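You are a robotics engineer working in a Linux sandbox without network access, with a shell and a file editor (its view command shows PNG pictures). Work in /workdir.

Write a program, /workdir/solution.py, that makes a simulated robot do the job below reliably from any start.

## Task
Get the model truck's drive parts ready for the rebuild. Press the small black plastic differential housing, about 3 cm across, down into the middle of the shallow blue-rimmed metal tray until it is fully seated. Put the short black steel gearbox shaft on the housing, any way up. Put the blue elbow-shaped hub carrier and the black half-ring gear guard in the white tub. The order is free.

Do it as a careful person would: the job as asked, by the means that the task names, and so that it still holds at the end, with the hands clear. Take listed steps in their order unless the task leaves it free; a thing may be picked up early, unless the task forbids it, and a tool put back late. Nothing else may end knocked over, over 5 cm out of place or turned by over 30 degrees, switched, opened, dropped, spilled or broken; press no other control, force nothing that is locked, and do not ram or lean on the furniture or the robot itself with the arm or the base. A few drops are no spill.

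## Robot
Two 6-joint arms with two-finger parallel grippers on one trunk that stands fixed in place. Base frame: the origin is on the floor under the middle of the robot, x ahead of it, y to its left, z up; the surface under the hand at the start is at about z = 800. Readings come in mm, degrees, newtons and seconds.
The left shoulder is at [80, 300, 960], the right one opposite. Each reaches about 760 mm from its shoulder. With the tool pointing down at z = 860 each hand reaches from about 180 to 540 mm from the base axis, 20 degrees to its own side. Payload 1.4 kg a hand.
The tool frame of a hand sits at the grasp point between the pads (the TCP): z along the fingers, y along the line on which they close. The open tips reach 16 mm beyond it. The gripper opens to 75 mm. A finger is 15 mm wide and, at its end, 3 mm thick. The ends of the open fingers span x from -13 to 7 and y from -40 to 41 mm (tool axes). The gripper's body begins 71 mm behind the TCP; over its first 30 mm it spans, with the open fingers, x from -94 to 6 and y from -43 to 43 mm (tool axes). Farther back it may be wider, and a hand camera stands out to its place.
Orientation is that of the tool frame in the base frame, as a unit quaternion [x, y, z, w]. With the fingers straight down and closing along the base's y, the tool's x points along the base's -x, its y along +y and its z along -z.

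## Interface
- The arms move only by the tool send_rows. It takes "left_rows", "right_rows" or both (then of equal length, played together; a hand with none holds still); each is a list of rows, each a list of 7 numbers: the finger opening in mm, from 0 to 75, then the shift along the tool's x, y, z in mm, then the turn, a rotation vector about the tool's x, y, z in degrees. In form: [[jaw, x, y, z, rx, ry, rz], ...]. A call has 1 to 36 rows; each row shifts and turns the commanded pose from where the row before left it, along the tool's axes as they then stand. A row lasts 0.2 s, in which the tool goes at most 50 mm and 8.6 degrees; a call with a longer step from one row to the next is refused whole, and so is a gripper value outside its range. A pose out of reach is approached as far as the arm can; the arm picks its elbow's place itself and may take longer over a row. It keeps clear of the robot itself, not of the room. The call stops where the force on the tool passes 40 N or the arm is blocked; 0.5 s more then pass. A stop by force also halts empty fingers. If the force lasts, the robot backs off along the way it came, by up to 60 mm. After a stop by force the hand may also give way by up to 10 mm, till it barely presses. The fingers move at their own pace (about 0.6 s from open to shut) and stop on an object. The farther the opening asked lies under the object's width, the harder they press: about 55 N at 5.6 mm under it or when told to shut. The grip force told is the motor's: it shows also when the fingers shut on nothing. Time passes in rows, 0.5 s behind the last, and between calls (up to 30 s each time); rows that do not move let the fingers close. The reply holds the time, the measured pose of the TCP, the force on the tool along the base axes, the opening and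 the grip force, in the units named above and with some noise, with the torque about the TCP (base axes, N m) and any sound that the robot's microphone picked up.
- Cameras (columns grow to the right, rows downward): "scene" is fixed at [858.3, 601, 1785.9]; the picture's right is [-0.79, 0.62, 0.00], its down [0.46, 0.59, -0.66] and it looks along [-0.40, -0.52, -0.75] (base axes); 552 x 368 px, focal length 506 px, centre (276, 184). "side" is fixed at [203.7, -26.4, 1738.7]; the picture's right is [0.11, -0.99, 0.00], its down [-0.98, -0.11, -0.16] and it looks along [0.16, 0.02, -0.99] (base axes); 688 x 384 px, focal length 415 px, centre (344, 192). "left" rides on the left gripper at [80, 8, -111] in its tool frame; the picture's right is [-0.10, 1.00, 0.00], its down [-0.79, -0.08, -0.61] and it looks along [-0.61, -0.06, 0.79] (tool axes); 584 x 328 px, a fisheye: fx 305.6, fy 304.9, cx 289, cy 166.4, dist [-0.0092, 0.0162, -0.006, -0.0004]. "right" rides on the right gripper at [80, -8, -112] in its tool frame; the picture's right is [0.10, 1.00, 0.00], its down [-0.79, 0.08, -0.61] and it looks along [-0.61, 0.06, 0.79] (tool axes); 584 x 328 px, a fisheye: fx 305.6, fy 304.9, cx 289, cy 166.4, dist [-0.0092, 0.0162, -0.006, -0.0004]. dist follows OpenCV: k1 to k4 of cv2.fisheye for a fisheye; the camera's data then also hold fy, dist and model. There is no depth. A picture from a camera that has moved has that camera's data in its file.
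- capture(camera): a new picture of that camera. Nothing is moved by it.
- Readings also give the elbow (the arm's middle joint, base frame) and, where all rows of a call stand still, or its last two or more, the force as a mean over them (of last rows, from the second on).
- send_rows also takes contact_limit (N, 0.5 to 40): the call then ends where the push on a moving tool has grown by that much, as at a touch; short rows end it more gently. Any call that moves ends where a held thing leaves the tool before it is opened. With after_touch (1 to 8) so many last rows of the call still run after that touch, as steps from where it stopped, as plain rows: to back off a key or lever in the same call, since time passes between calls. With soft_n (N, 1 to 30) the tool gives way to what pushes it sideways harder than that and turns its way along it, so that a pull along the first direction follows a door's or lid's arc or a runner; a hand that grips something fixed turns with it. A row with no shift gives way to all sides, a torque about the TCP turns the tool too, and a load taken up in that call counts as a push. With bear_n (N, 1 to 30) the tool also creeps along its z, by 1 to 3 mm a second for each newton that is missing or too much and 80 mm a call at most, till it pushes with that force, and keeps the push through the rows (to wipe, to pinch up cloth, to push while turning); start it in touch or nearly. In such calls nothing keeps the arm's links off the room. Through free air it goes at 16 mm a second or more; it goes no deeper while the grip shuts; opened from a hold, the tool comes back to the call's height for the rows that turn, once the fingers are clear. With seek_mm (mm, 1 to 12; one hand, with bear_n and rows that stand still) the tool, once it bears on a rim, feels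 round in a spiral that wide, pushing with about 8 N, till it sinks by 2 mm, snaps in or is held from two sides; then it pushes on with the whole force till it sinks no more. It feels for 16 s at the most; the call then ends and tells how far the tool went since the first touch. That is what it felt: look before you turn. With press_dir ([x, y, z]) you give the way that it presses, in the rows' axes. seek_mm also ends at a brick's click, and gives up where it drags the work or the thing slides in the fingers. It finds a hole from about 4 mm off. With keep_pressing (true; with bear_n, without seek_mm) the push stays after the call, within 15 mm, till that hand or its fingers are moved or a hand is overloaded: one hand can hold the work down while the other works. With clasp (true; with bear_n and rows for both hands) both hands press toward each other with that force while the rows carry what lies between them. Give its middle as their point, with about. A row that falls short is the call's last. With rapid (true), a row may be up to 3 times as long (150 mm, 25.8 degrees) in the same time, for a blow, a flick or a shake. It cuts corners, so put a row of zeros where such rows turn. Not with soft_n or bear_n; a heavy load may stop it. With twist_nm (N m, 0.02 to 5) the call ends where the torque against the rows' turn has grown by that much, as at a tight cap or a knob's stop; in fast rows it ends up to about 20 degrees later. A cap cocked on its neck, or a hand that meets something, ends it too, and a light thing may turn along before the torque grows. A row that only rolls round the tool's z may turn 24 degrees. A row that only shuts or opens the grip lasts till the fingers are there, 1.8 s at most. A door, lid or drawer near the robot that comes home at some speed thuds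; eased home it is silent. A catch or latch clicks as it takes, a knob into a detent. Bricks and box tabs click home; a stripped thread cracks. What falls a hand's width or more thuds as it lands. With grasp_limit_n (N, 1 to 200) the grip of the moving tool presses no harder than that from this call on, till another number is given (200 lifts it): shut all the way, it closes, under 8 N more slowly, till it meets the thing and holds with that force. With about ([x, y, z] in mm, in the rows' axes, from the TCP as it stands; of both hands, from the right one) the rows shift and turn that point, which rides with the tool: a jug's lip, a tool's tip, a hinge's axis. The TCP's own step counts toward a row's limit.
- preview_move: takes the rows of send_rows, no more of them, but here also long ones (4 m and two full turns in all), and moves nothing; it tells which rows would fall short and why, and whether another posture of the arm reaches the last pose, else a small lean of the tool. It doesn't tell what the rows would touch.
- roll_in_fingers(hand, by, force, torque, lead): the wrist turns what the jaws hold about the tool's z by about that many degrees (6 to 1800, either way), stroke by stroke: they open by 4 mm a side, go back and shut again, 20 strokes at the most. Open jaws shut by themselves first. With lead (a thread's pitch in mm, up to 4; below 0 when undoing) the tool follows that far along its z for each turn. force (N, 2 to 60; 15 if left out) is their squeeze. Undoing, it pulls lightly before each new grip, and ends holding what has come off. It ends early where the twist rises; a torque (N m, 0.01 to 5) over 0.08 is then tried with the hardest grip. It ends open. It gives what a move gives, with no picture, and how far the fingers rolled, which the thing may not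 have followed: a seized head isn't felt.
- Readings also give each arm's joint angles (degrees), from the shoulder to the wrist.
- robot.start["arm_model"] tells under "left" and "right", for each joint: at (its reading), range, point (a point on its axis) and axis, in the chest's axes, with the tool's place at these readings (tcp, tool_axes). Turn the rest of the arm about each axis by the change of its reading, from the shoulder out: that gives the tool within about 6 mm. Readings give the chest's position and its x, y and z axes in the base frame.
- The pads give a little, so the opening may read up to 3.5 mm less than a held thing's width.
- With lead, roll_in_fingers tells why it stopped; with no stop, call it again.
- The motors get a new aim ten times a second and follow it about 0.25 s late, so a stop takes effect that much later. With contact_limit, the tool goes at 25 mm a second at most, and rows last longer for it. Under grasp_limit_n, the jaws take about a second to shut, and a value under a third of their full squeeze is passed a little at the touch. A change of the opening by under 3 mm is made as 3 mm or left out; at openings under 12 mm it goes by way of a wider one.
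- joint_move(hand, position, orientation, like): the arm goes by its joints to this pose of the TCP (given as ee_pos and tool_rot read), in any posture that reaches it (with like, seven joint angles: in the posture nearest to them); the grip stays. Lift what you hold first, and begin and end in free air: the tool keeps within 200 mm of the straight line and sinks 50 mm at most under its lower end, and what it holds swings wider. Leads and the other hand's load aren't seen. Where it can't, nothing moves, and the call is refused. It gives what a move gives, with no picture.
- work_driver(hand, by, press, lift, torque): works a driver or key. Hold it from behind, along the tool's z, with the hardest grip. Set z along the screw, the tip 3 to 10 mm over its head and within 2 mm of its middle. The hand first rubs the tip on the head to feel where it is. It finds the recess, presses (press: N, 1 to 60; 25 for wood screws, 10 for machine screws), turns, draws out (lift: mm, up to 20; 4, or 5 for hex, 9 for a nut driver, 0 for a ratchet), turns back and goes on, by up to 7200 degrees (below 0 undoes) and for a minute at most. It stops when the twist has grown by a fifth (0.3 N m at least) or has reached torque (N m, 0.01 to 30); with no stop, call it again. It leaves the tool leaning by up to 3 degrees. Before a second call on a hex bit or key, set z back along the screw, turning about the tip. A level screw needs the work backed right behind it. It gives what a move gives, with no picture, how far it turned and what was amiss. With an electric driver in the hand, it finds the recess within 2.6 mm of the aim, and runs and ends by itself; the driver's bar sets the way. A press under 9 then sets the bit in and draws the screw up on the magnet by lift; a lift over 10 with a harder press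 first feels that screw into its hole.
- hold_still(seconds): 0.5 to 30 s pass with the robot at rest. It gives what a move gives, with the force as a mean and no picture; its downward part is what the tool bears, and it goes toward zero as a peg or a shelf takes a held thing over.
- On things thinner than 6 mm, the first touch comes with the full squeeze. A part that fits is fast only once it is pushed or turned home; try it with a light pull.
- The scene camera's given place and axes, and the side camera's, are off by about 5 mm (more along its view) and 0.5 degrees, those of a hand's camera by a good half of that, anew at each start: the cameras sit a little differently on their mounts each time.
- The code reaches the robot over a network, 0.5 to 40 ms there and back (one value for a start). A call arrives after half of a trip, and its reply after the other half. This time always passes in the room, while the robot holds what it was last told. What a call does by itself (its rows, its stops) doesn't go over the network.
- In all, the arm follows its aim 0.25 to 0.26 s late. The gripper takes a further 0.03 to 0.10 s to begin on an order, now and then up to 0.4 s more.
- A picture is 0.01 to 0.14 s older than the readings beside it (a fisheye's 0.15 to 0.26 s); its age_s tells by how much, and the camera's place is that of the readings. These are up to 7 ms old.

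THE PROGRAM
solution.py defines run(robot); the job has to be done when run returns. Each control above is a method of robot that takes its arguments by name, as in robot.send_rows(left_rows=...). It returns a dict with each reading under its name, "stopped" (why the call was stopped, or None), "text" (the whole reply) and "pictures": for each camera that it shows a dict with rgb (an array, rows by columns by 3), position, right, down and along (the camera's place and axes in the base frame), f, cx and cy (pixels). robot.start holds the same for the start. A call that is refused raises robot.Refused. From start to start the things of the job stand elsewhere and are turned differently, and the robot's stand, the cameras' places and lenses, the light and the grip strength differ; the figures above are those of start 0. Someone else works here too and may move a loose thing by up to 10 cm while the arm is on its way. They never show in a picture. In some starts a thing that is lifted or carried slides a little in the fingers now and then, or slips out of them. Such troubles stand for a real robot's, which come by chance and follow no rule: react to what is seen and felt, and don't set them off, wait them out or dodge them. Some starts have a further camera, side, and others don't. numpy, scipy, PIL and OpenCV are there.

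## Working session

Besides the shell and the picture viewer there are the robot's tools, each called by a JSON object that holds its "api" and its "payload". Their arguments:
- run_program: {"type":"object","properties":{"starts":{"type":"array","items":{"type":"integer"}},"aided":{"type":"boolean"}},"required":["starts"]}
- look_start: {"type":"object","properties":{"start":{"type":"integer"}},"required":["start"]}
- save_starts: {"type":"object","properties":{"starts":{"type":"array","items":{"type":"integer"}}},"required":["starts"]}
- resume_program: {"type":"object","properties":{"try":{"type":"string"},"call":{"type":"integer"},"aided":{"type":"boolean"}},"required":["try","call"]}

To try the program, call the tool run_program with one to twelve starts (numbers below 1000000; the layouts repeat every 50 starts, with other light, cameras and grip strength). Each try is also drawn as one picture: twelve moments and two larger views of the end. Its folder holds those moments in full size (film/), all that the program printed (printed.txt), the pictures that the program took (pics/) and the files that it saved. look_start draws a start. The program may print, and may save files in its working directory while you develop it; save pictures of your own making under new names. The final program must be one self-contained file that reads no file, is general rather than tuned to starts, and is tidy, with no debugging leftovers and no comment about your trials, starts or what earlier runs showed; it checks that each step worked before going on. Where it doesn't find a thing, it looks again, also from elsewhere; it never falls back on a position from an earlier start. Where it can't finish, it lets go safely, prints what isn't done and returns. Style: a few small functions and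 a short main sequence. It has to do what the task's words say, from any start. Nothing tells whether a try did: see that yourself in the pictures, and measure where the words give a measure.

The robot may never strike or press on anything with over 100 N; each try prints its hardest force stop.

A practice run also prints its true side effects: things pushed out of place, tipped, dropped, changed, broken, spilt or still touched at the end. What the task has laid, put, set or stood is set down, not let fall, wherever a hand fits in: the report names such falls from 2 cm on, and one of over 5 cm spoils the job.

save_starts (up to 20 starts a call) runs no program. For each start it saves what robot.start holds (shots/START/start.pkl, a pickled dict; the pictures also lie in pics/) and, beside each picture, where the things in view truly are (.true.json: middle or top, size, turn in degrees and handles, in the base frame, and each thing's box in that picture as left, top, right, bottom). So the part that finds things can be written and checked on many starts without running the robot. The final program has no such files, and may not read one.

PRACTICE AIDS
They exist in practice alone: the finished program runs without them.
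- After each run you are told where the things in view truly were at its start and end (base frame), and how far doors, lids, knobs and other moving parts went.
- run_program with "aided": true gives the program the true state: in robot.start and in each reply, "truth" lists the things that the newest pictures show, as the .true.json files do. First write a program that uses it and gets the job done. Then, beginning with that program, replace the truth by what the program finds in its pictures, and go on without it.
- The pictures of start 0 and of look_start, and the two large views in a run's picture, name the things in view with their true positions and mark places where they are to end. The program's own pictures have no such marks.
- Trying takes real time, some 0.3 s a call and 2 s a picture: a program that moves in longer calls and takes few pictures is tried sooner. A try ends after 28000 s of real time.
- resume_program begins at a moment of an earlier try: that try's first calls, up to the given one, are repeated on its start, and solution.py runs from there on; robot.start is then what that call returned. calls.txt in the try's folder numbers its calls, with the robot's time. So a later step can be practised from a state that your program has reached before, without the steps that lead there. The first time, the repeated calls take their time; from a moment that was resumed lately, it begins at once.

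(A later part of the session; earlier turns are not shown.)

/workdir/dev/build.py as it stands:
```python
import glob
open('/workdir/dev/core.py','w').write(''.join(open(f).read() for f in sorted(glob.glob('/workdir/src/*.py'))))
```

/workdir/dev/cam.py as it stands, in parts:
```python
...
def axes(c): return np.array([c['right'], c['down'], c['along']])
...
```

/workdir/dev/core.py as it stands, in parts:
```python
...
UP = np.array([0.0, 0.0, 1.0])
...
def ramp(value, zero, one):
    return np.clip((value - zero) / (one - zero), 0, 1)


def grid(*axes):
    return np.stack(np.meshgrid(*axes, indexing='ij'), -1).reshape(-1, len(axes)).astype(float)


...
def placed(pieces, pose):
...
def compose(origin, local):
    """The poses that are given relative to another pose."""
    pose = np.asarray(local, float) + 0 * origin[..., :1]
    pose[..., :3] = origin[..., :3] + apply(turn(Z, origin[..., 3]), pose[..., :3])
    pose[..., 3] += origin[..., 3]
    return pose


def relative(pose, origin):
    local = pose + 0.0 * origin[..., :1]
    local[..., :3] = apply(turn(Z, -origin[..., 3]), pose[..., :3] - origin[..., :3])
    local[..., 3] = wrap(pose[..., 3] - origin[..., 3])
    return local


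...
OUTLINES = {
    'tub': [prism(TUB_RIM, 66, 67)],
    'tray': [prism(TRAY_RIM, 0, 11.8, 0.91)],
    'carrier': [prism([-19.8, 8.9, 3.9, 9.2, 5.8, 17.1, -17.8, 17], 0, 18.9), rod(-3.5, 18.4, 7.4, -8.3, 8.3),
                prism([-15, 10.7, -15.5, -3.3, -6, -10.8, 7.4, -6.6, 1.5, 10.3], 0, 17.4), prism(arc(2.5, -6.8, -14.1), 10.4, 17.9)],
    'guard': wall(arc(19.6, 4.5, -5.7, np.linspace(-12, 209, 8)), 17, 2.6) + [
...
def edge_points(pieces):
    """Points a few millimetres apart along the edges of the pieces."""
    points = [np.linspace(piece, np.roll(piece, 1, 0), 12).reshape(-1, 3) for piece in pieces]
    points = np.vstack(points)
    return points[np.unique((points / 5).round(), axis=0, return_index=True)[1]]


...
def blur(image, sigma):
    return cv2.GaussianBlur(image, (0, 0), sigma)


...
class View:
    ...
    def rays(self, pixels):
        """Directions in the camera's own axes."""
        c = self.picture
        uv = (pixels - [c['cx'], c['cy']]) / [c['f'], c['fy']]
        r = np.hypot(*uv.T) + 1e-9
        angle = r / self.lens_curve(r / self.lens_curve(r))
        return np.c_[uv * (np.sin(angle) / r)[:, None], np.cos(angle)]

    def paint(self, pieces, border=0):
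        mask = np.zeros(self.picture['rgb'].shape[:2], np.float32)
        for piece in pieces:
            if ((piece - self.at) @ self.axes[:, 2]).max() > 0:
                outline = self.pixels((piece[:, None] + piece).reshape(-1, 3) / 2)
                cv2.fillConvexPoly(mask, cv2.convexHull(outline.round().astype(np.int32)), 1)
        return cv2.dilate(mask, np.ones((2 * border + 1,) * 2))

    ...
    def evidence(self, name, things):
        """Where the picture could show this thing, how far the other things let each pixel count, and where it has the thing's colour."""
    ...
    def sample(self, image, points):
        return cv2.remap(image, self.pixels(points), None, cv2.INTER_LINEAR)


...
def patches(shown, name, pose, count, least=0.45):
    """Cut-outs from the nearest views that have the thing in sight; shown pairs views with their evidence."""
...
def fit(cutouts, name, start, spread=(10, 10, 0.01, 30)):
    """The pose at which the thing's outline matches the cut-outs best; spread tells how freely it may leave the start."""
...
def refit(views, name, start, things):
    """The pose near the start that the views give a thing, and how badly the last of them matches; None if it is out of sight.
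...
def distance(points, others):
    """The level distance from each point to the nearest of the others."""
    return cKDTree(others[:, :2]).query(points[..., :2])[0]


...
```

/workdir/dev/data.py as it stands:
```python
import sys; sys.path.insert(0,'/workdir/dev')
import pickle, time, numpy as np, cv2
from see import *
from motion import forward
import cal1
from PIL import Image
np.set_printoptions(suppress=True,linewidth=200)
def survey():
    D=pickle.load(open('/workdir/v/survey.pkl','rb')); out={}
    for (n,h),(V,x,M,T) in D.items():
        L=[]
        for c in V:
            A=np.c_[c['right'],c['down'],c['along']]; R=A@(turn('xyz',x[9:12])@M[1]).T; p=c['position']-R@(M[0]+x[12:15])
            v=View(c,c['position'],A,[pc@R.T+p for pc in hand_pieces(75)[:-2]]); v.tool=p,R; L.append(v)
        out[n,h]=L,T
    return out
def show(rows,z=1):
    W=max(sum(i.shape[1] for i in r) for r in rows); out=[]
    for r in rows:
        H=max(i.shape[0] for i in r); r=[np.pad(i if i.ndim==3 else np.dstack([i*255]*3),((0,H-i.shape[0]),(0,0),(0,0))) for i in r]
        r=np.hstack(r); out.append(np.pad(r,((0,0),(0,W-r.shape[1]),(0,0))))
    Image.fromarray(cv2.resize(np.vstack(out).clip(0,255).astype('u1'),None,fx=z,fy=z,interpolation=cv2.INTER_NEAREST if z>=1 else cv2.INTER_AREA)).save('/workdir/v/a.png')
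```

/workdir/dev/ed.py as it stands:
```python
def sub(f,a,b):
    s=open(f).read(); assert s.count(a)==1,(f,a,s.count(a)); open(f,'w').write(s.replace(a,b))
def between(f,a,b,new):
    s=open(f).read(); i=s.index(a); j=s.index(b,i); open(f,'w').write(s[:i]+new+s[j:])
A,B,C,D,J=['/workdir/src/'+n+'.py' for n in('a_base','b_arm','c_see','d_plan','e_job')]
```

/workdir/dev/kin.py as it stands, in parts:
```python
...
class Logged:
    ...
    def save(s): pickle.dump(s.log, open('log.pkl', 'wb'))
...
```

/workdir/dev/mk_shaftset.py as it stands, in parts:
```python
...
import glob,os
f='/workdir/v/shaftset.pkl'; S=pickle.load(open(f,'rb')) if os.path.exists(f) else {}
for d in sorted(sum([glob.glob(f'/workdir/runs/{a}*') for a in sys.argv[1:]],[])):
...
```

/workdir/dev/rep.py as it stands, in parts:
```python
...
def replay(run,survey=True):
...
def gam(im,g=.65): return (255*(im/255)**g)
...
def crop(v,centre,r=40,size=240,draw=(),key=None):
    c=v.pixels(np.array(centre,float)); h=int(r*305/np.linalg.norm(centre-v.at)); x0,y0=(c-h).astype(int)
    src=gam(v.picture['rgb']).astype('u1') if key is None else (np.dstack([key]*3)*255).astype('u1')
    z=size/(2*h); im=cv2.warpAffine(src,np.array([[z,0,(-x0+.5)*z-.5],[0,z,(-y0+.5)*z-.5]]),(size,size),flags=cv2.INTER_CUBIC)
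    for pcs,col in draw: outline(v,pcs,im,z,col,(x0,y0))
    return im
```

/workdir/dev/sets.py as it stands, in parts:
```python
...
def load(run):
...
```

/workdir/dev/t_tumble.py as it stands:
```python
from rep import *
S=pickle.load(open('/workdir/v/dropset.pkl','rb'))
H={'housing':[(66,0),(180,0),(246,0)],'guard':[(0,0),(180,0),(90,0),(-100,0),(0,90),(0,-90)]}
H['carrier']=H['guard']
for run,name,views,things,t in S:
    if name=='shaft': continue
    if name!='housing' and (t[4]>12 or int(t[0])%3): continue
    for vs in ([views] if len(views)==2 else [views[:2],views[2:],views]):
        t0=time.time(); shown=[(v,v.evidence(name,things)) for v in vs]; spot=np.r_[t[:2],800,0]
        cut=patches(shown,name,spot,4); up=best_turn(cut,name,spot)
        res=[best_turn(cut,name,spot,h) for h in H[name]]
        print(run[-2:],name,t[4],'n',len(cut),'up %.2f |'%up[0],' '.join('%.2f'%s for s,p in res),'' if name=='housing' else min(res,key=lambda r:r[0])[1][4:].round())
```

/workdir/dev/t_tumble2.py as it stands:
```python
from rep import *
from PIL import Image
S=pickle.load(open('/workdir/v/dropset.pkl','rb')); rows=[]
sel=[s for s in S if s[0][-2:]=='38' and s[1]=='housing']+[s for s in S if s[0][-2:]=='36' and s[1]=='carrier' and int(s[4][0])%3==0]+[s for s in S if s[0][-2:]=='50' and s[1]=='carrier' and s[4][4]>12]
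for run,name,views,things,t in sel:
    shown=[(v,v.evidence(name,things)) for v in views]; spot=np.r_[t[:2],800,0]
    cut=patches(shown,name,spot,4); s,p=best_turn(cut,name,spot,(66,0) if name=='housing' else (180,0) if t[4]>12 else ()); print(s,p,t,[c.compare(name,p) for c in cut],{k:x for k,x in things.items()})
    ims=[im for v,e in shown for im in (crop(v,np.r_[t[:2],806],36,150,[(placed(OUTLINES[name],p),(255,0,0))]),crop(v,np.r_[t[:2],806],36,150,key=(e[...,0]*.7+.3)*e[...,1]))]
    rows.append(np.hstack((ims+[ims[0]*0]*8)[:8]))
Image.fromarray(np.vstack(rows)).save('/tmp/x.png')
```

View /tmp/x.png

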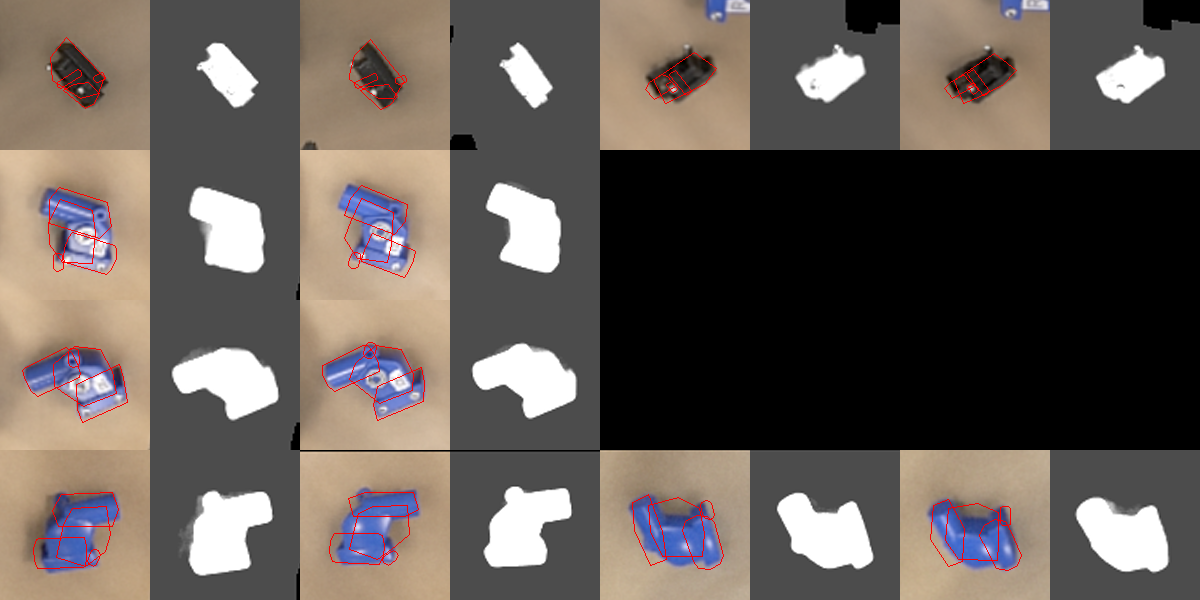

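```bash
cd /workdir/dev && python - <<'EOF'
from ed import *
between(C,'    for tries in (1, 3):','        spot = compose(pose, middle)','''    for sectors in (1,) if name == 'tub' else (1, 6):
        turned = compose(spot + grid([0], [0], [0], range(0, 360, 360 if name == 'tub' else 20)), [*-middle, *tumble])
        pose = min((fit(cutouts, name, min(sector, key=score)) for sector in np.split(turned, sectors)), key=score)
''')
EOF
python t_tumble.py | grep -v "carrier 0.0 n 2 up 0.0" ; python t_tumble2.py | cut -c1-90
```

```text
32 housing 180.0 n 2 up 0.22 | 0.19 0.07 0.15 
32 housing 180.0 n 2 up 0.13 | 0.15 0.08 0.14 
32 housing 180.0 n 4 up 0.16 | 0.16 0.05 0.14 
36 housing 0.0 n 2 up 0.07 | 0.12 0.15 0.14 
36 housing 0.0 n 2 up 0.08 | 0.13 0.16 0.15 
36 housing 0.0 n 2 up 0.08 | 0.13 0.18 0.17 
36 housing 66.0 n 2 up 0.13 | 0.09 0.16 0.17 
36 housing 66.0 n 2 up 0.15 | 0.07 0.16 0.15 
36 housing 66.0 n 4 up 0.14 | 0.07 0.15 0.17 
36 guard 0.0 n 2 up 0.10 | 0.10 0.24 0.29 0.25 0.34 0.27 [0. 0.]
36 guard 0.0 n 2 up 0.08 | 0.08 0.18 0.13 0.37 0.29 0.65 [0. 1.]
36 guard 0.0 n 2 up 0.08 | 0.08 0.21 0.15 0.34 0.24 0.63 [-3. -1.]
38 housing 66.0 n 2 up 0.17 | 0.08 0.22 0.18 
38 housing 66.0 n 2 up 0.15 | 0.07 0.20 0.21 
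38 housing 66.0 n 4 up 0.16 | 0.14 0.19 0.21 
50 housing 0.0 n 2 up 0.09 | 0.15 0.15 0.17 
50 housing 0.0 n 2 up 0.09 | 0.15 0.15 0.17 
50 housing 0.0 n 2 up 0.09 | 0.15 0.15 0.17 
50 housing 0.0 n 2 up 0.09 | 0.16 0.13 0.19 
54 housing 0.0 n 2 up 0.07 | 0.13 0.22 0.15 
54 housing 0.0 n 2 up 0.08 | 0.18 0.21 0.21 
54 housing 0.0 n 2 up 0.07 | 0.15 0.16 0.19 
54 housing 115.0 n 2 up 0.18 | 0.19 0.17 0.08 
54 housing 115.0 n 2 up 0.24 | 0.17 0.20 0.08 
54 housing 115.0 n 4 up 0.19 | 0.16 0.16 0.07 
54 carrier 0.0 n 2 up 0.15 | 0.14 0.27 0.26 0.29 0.33 0.22 [-4.  2.]
54 carrier 0.0 n 2 up 0.15 | 0.14 0.27 0.31 0.29 0.33 0.23 [ 7. -3.]
54 guard 0.0 n 2 up 0.08 | 0.08 0.21 0.42 0.22 0.35 0.39 [-2.  1.]
54 guard 0.0 n 2 up 0.08 | 0.08 0.23 0.38 0.22 0.42 0.36 [-1.  2.]
65 housing 66.0 n 2 up 0.12 | 0.08 0.14 0.13 
65 housing 66.0 n 2 up 0.17 | 0.09 0.17 0.18 
65 housing 66.0 n 4 up 0.13 | 0.08 0.16 0.19 
65 guard 0.0 n 2 up 0.07 | 0.07 0.18 0.39 0.23 0.33 0.31 [-1. -1.]
0.1428579 [387.6 172.5 800.  369.4  66.    0. ] [393. 173. 785. -12.  66.] [(np.float32(0.
0.07635825 [415.    5.9 800.  299.5] [417.   8. 800. -61.   0.] [(np.float32(0.024447173),
0.071920976 [416.6  -5.6 800.  343.4] [417.  -4. 800. -16.   0.] [(np.float32(0.018300593)
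0.05976937 [354.6 -54.9 800.  502.1 183.8   1.9] [358. -49. 799. 142. 178.] [(np.float32(0
```

View /tmp/x.png

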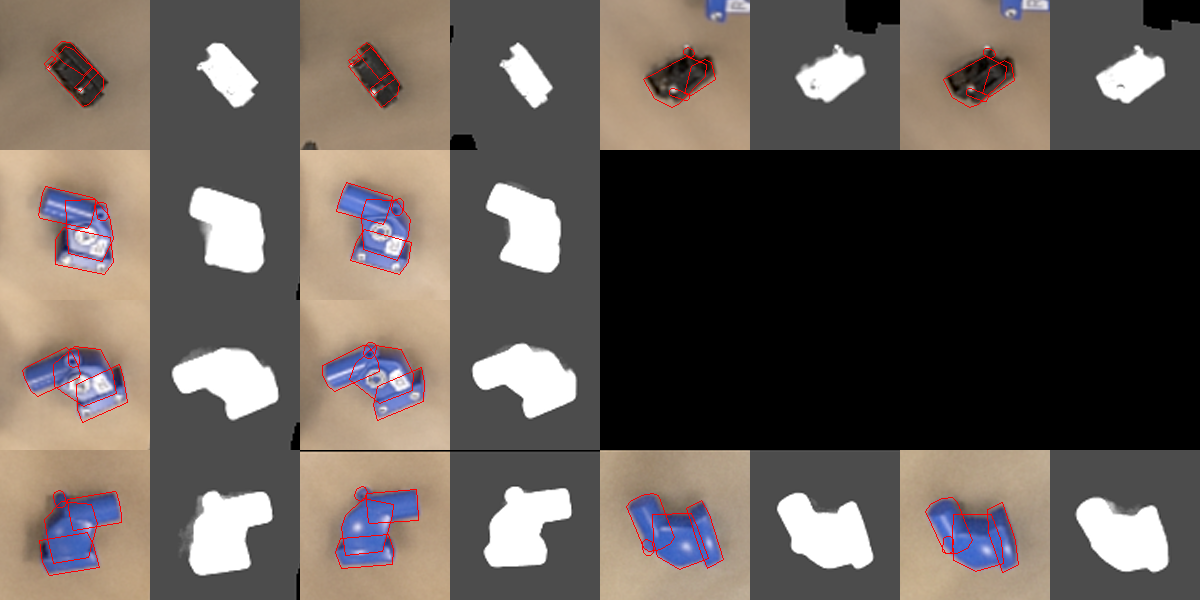

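```bash
cd /workdir
cd dev && cat > t_diff.py <<'EOF'
from rep import *
from PIL import Image
S=pickle.load(open('/workdir/v/shaftset.pkl','rb')); P=[]
for (run,i),(kind,views,th,rel) in S.items():
    if kind=='off': continue
    b=[k for k in S if k[0]==run and S[k][0]=='off' and k[1]<i]
    if b: P.append((run,kind,S[max(b)],views,th,rel))
pickle.dump(P,open('/workdir/v/pairset.pkl','wb'))
def flat(v,th):
    tray=fit(patches([(v,v.evidence('tray',th))],'tray',th['tray'],1,.2),'tray',th['tray'],(5,5,.01,5))
    pts=compose(tray,grid(np.arange(-45,45,.75),np.arange(-45,45,.75),[12],[0]))[:,:3].reshape(120,120,3)
    return v.sample(v.picture['rgb'].astype('f4'),pts)
cols=[]
for run,kind,(_,bv,bth,_),av,th,rel in P[int(sys.argv[1]):int(sys.argv[2])]:
    print(run,kind,rel); col=[]
    for a in av:
        b=[v for v in bv if v.hand==a.hand][0]; A,B=flat(a,th),flat(b,bth)
        d=np.log(blur(A,1).sum(2)+30)-np.log(blur(B,1).sum(2)+30); d-=np.median(d)
        col+=[gam(B),gam(A),np.dstack([np.clip(128+d*200,0,255)]*3)]
    cols.append(np.vstack(col))
Image.fromarray(np.hstack(cols).astype('u1')).save('/tmp/x.png'); print(len(P))
EOF
python t_diff.py 21 33
```

```text
037_start31 on [   5.1   -0.6   10.  -180. ]
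037_start33 on [   3.1    0.1   11.  -176. ]
037_start35 on [   0.     2.1   13.  -178. ]
037_start37 on [   4.1    2.2   13.  -179. ]
038_start24 fell [ -1.4  14.9 -12.  116. ]
038_start25 fell [  0.3 -14.5 -11.  106. ]
038_start25 fell [ 21.5 -17.4  -7.  -44. ]
038_start26 fell [ 13.5 -10.4  -1.   -4. ]
038_start29 on [ -2.9  -1.4   8.  179. ]
038_start34 on [   3.6   -0.8   11.  -179. ]
038_start39 fell [ -7.2 -26.8   0.  172. ]
038_start39 fell [   2.7  -13.9   -1.  -160. ]
33
```

View /tmp/x.png

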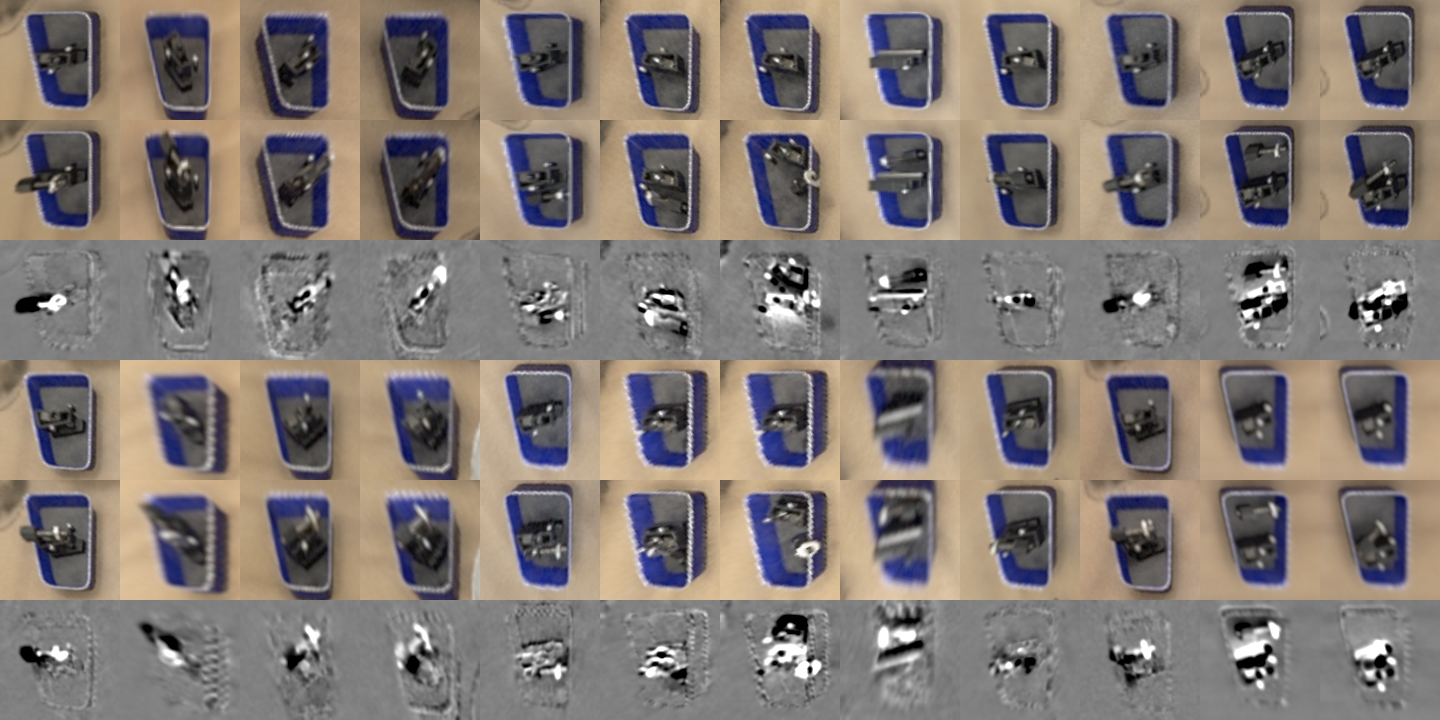

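```bash
cd /workdir/dev && cat > t_diff2.py <<'EOF'
from rep import *
from PIL import Image
P=pickle.load(open('/workdir/v/pairset.pkl','rb'))
G=grid(range(-50,50),range(-40,40),[12],[0]).reshape(100,80,4)
def flat(v,th):
    tray=refit([v],'tray',th['tray'],th)[0]; pts=compose(tray,G)[...,:3]
    return np.log(blur(v.sample(v.picture['rgb'].astype('f4'),pts),1.2)+15),pts,tray
ims=[]
for run,kind,(_,bv,bth,_),av,th,rel in P:
    out=[]; col=[]
    for a in av:
        b=[v for v in bv if v.hand==a.hand][0]; (A,pts,tray),B=flat(a,th),flat(b,bth)[0]
        d=A-B; d=ramp(np.abs(d-np.median(d,(0,1))).max(2),.18,.4)
        pose=compose(tray,relative(th['shaft'],th['tray']))
        m=cv2.dilate(a.sample(a.paint(placed(OUTLINES['shaft'],pose)),pts),np.ones((7,7)))
        out.append(((d*m).sum(),(d*(1-m)).sum(),m.sum())); col.append(np.dstack([d,d,np.maximum(d,m*.5)])*255)
    o=np.array(out); print(run,kind,rel.round(),o[:,:2].round().tolist(),'share %.2f'%(o[:,0].sum()/o[:,:2].sum()),'fill %.2f'%(o[:,0].sum()/o[:,2].sum()),'net %.2f'%((o[:,0].sum()-o[:,1].sum())/o[:,2].sum()))
    ims.append(np.vstack(col))
ims+=[ims[0]*0]*(34-len(ims))
Image.fromarray(np.vstack([np.hstack(ims[:17]),np.hstack(ims[17:])]).astype('u1')).save('/tmp/x.png')
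EOF
python t_diff2.py
```

```text
035_start11 on [   5.    0.   10. -172.] [[215.0, 30.0], [242.0, 8.0]] share 0.92 fill 0.33 net 0.30
035_start12 on [   4.    2.   11. -172.] [[256.0, 9.0], [354.0, 45.0]] share 0.92 fill 0.43 net 0.39
035_start13 on [   6.   -0.   10. -180.] [[345.0, 44.0], [430.0, 191.0]] share 0.77 fill 0.46 net 0.32
035_start14 on [   5.   -1.   11. -178.] [[267.0, 44.0], [305.0, 92.0]] share 0.81 fill 0.41 net 0.31
035_start2 on [   4.   -1.   11. -179.] [[225.0, 52.0], [278.0, 26.0]] share 0.87 fill 0.42 net 0.35
035_start5 on [   5.    1.   10. -175.] [[207.0, 54.0], [286.0, 24.0]] share 0.86 fill 0.37 net 0.31
035_start8 on [   1.    1.   13. -176.] [[320.0, 40.0], [366.0, 48.0]] share 0.89 fill 0.47 net 0.41
035_start9 on [   5.    0.   10. -175.] [[372.0, 31.0], [470.0, 71.0]] share 0.89 fill 0.56 net 0.49
036_start15 on [   5.   -0.   10. -177.] [[260.0, 14.0], [261.0, 63.0]] share 0.87 fill 0.37 net 0.32
036_start16 on [   3.   -1.   11. -179.] [[257.0, 6.0], [400.0, 40.0]] share 0.93 fill 0.48 net 0.45
036_start17 on [   5.    1.   11. -175.] [[281.0, 57.0], [273.0, 62.0]] share 0.82 fill 0.39 net 0.31
036_start18 on [   1.    0.   13. -177.] [[371.0, 38.0], [421.0, 53.0]] share 0.90 fill 0.53 net 0.47
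036_start19 on [   4.   -0.   10. -177.] [[403.0, 54.0], [367.0, 88.0]] share 0.84 fill 0.53 net 0.44
036_start20 on [   3.   -0.   11. -174.] [[274.0, 6.0], [270.0, 56.0]] share 0.90 fill 0.42 net 0.38
036_start21 on [   6.   -0.   10. -176.] [[299.0, 25.0], [328.0, 11.0]] share 0.95 fill 0.49 net 0.46
036_start22 on [  6.  -2.  10. 170.] [[193.0, 145.0], [326.0, 133.0]] share 0.65 fill 0.38 net 0.18
036_start23 on [   3.   -1.   11. -179.] [[216.0, 15.0], [338.0, 75.0]] share 0.86 fill 0.42 net 0.36
036_start28 on [   1.   -1.   13. -174.] [[357.0, 54.0], [337.0, 51.0]] share 0.87 fill 0.48 net 0.41
037_start27 on [  3.  -1.  11. 179.] [[317.0, 13.0], [362.0, 43.0]] share 0.92 fill 0.42 net 0.39
037_start28 on [   1.    0.   13. -177.] [[397.0, 89.0], [326.0, 34.0]] share 0.85 fill 0.51 net 0.42
037_start30 on [   4.    2.   13. -178.] [[397.0, 59.0], [432.0, 67.0]] share 0.87 fill 0.54 net 0.46
037_start31 on [   5.   -1.   10. -180.] [[384.0, 41.0], [340.0, 10.0]] share 0.93 fill 0.54 net 0.50
037_start33 on [   3.    0.   11. -176.] [[408.0, 78.0], [420.0, 78.0]] share 0.84 fill 0.49 net 0.40
037_start35 on [   0.    2.   13. -178.] [[286.0, 161.0], [301.0, 71.0]] share 0.72 fill 0.36 net 0.22
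037_start37 on [   4.    2.   13. -179.] [[303.0, 10.0], [493.0, 55.0]] share 0.93 fill 0.45 net 0.41
038_start24 fell [ -1.  15. -12. 116.] [[106.0, 229.0], [123.0, 174.0]] share 0.36 fill 0.16 net -0.12
038_start25 fell [  0. -14. -11. 106.] [[206.0, 295.0], [198.0, 268.0]] share 0.42 fill 0.28 net -0.11
038_start25 fell [ 22. -17.  -7. -44.] [[310.0, 920.0], [280.0, 935.0]] share 0.24 fill 0.39 net -0.84
038_start26 fell [ 14. -10.  -1.  -4.] [[346.0, 324.0], [141.0, 658.0]] share 0.33 fill 0.31 net -0.31
038_start29 on [ -3.  -1.   8. 179.] [[176.0, 30.0], [241.0, 70.0]] share 0.81 fill 0.31 net 0.23
038_start34 on [   4.   -1.   11. -179.] [[314.0, 27.0], [338.0, 115.0]] share 0.82 fill 0.50 net 0.39
038_start39 fell [ -7. -27.   0. 172.] [[308.0, 729.0], [377.0, 637.0]] share 0.33 fill 0.48 net -0.48
038_start39 fell [   3.  -14.   -1. -160.] [[386.0, 456.0], [272.0, 313.0]] share 0.46 fill 0.44 net -0.07
```

View /tmp/x.png

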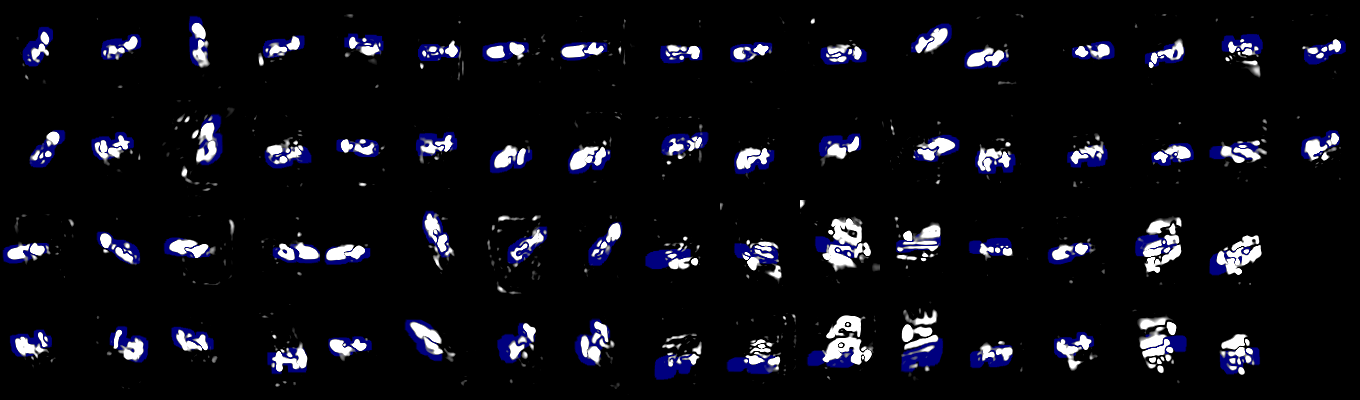

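```bash
cd /workdir; cd dev && cat > t_fell.py <<'EOF'
from rep import *
from PIL import Image
import os
f='/workdir/v/fellset.pkl'
if not os.path.exists(f):
    S=[]
    for run in ('038_start24','038_start25','038_start26','038_start39'):
        arms,V,N=replay(run)
        for i,k in N:
            if k['kind']=='shaft': S.append((run,V[i-1:i+5],k['things'],V[i].T))
    pickle.dump(S,open(f,'wb'))
S=pickle.load(open(f,'rb')); rows=[]
for run,views,th,T in S:
    t=T['shaft']; th={k:p for k,p in th.items() if k!='shaft'}
    print(run,'shaft',relative(t[:4],T['tray'][:4]).round(),t[4],'housing',relative(T['housing'][:4],T['tray'][:4]).round(),T['housing'][4],'est',relative(th['housing'],th['tray']).round())
    rows.append(np.hstack([crop(v,th['tray'][:3]+8*UP,42,200) for v in views[:4]]+[crop(v,th['tray'][:3]+8*UP,42,200,key=(lambda e:(e[...,0]*.7+.3)*e[...,1])(v.evidence('shaft',th))) for v in views[:3]]))
Image.fromarray(np.vstack(rows)).save('/tmp/x.png')
EOF
python t_fell.py
```

```text
038_start24 shaft [ 13.   3. -10.  35.] 90.0 housing [ -2.  -1.   2. -81.] 0.0 est [ -1.   0.   2. -77.]
038_start25 shaft [  13.   -1.   -9. -168.] 90.0 housing [-1.  0.  2. 86.] 0.0 est [ 1.  0.  2. 86.]
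038_start25 shaft [ 2. 20. -5. 27.] 90.0 housing [-21.   5.   2.  71.] 0.0 est [ 1.  0.  2. 86.]
038_start26 shaft [ -16.   -4.  -10. -139.] 90.0 housing [   1.   -2.   -9. -135.] 90.0 est [-2. -0.  2. 90.]
038_start39 shaft [-19.   1.   2.  96.] 0.0 housing [  9.   0.   2. -76.] 0.0 est [  0.  -1.   2. -69.]
038_start39 shaft [ -2.  -6.   1. 127.] 56.0 housing [ 10.   0.   2. -73.] 0.0 est [  0.  -1.   2. -69.]Traceback (most recent call last):
  File "/workdir/dev/t_fell.py", line 17, in <module>
    Image.fromarray(np.vstack(rows)).save('/tmp/x.png')
                    ~~~~~~~~~^^^^^^
    return _nx.concatenate(arrs, 0, dtype=dtype, casting=casting)
           ~~~~~~~~~~~~~~~^^^^^^^^^^^^^^^^^^^^^^^^^^^^^^^^^^^^^^^
ValueError: all the input array dimensions except for the concatenation axis must match exactly, but along dimension 1, the array at index 0 has size 1400 and the array at index 3 has size 800
```

View /tmp/x.png

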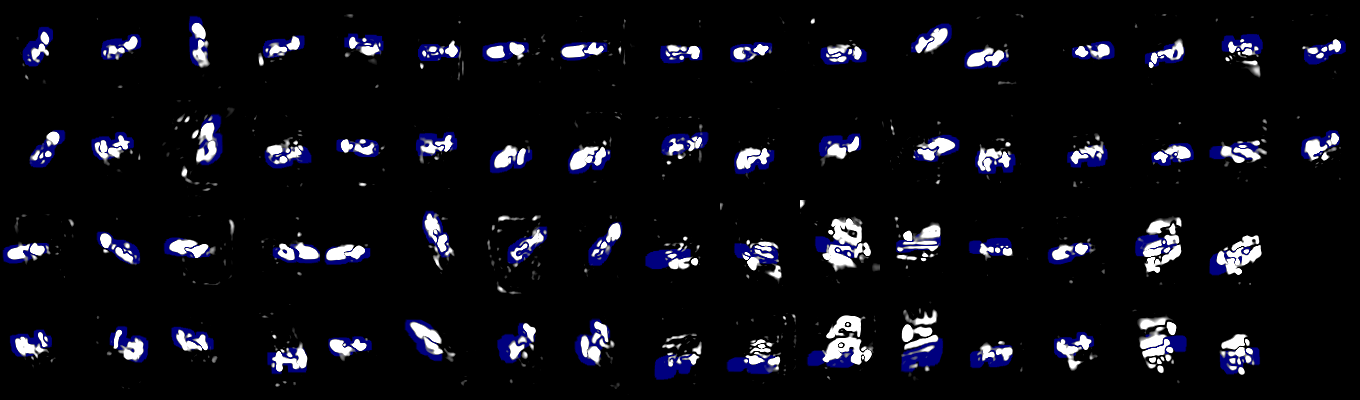

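```bash
cd /workdir/dev && sed -i 's/views\[:4\]/(views*2)[:4]/; s/views\[:3\]/(views*2)[:3]/' t_fell.py && python t_fell.py >/dev/null && echo ok
```

```text
ok
```

View /tmp/x.png

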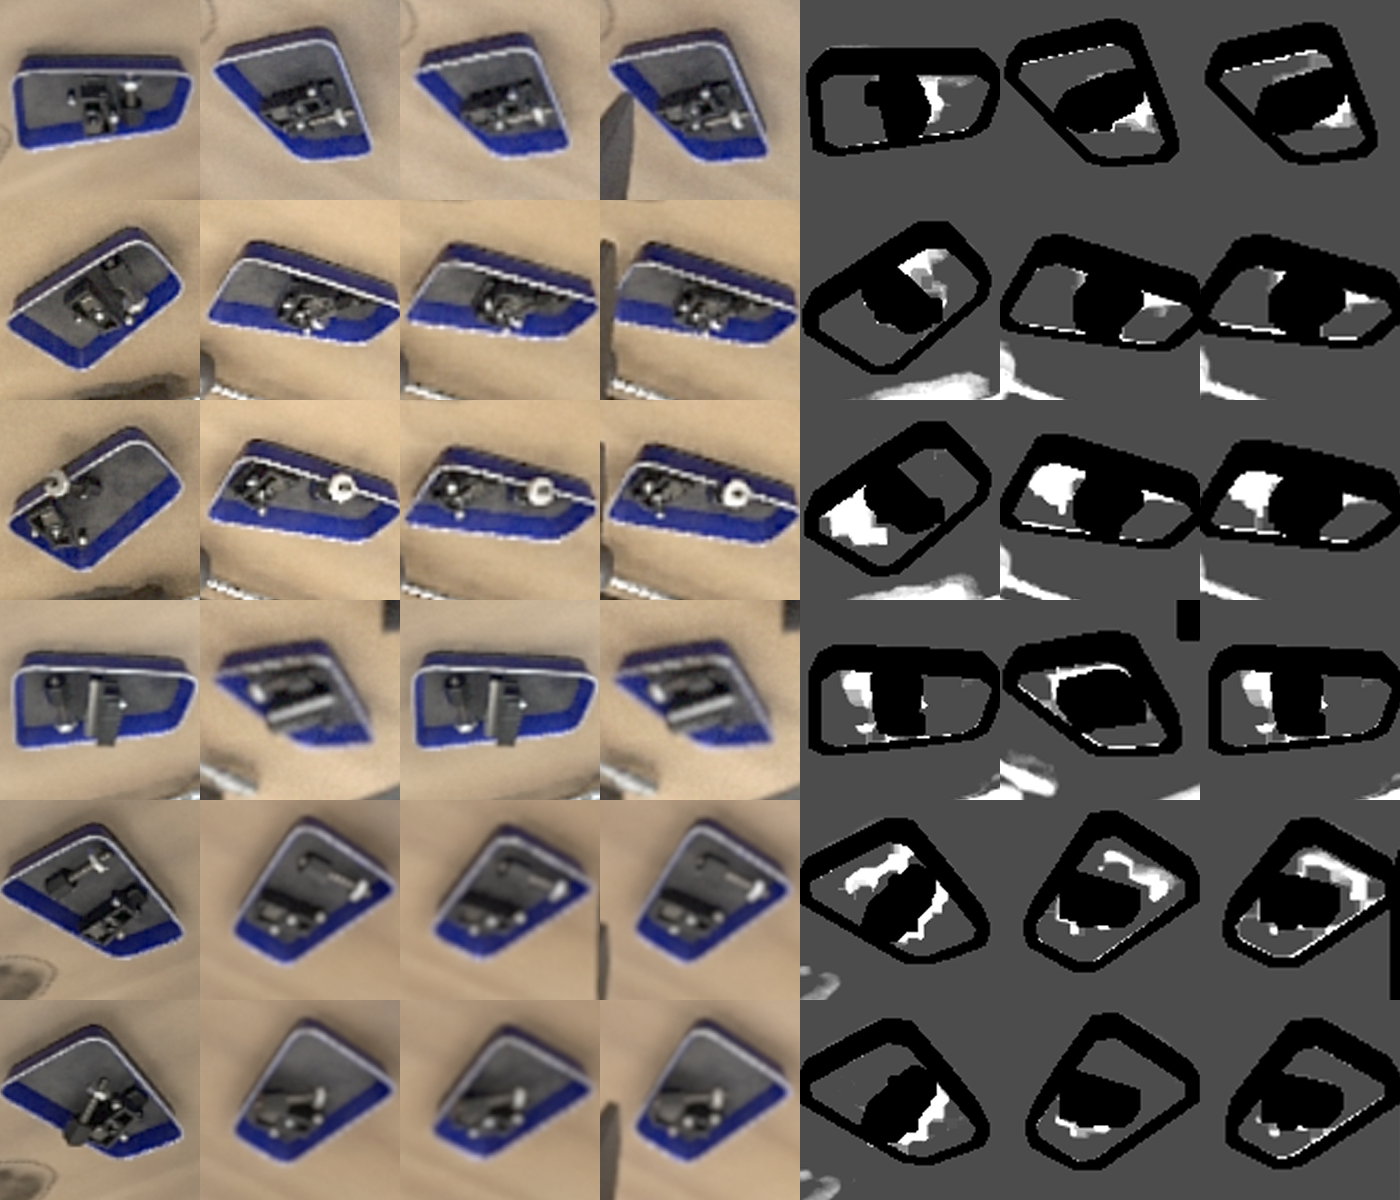

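```bash
cd /workdir/dev && cat > t_diff3.py <<'EOF'
from rep import *
from PIL import Image
P=pickle.load(open('/workdir/v/pairset.pkl','rb'))
def changes(before, after, things):
    now, then = (refit([view], 'tray', things['tray'], things)[0] for view in (after, before))
    rgb = after.picture['rgb'].astype(np.float32)
    ways = after.rays(grid(*map(range, rgb.shape[:2]))[:, ::-1]).reshape(rgb.shape) @ after.axes.T
    points = relative(np.dstack([after.at + ways * (now[Z] + 12 - after.at[Z]) / np.minimum(ways[..., Z:], -0.01), ways[..., 0]]), now)
    earlier = before.sample(before.picture['rgb'].astype(np.float32), compose(then, points)[..., :3])
    near = (np.abs(points[..., :2]) < [50, 40]).all(-1)
    change = np.log((blur(rgb, 1.3) + 15) / (blur(earlier, 1.3) + 15))
    return ramp(np.abs(change - np.median(change[near], 0)).max(-1), 0.18, 0.4) * near
ims=[]
for run,kind,(_,bv,bth,_),av,th,rel in P:
    C=[changes([v for v in bv if v.hand==a.hand][0],a,th).astype('f4') for a in av]
    M=[a.paint(placed(OUTLINES['shaft'],th['shaft']),3) for a in av]
    net=np.mean([(c*(2*m-1)).sum()/m.sum() for c,m in zip(C,M)])
    if kind=='on': print('%.2f'%net,end=' '); continue
    poses=compose(th['tray'],grid(range(-26,27,2),range(-14,15,2),[2],range(0,360,15)))
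    pts=compose(poses[:,None],grid(range(-13,16,2),[0],[5],[0]))[...,:3]
    free=distance(pts,edge_points(placed(OUTLINES['housing'],th['housing']))).min(1)>3
    sc=np.mean([a.sample(blur(c,2),pts).mean(1) for a,c in zip(av,C)],0)*free; p=poses[sc.argmax()]
    print('\n',run,'net %.2f'%net,'best %.2f'%sc.max(),relative(p,th['tray']),'true',relative(av[1].T['shaft'][:4],av[1].T['tray'][:4]).round())
    ims.append(np.vstack([im for a,c in zip(av,C) for im in (crop(a,th['tray'][:3]+8*UP,42,180,[(placed(OUTLINES['shaft'],p),(255,0,0))]),crop(a,th['tray'][:3]+8*UP,42,180,key=c))]))
Image.fromarray(np.hstack(ims)).save('/tmp/x.png')
EOF
python t_diff3.py
```

```text
0.29 0.38 0.36 0.32 0.36 0.31 0.46 0.49 0.34 0.48 0.34 0.49 0.45 0.41 0.44 0.15 0.36 0.41 0.39 0.46 0.43 0.53 0.37 0.21 0.34 
 038_start24 net -0.10 best 0.49 [14. -2.  2. 90.] true [ 13.   3. -10.  35.]

 038_start25 net -0.03 best 0.49 [  16.    0.    2. -105.] true [  13.   -1.   -9. -168.]

 038_start25 net -0.69 best 0.73 [-26.   2.   2. -75.] true [ 2. 20. -5. 27.]

 038_start26 net -0.17 best 0.69 [-14.  -4.   2. -75.] true [ -16.   -4.  -10. -139.]
0.29 0.39 
 038_start39 net -0.48 best 0.74 [-22.  -0.   2.  90.] true [-19.   1.   2.  96.]

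 038_start39 net -0.11 best 0.69 [ 12.   4.   2. -60.] true [ -2.  -6.   1. 127.]
```

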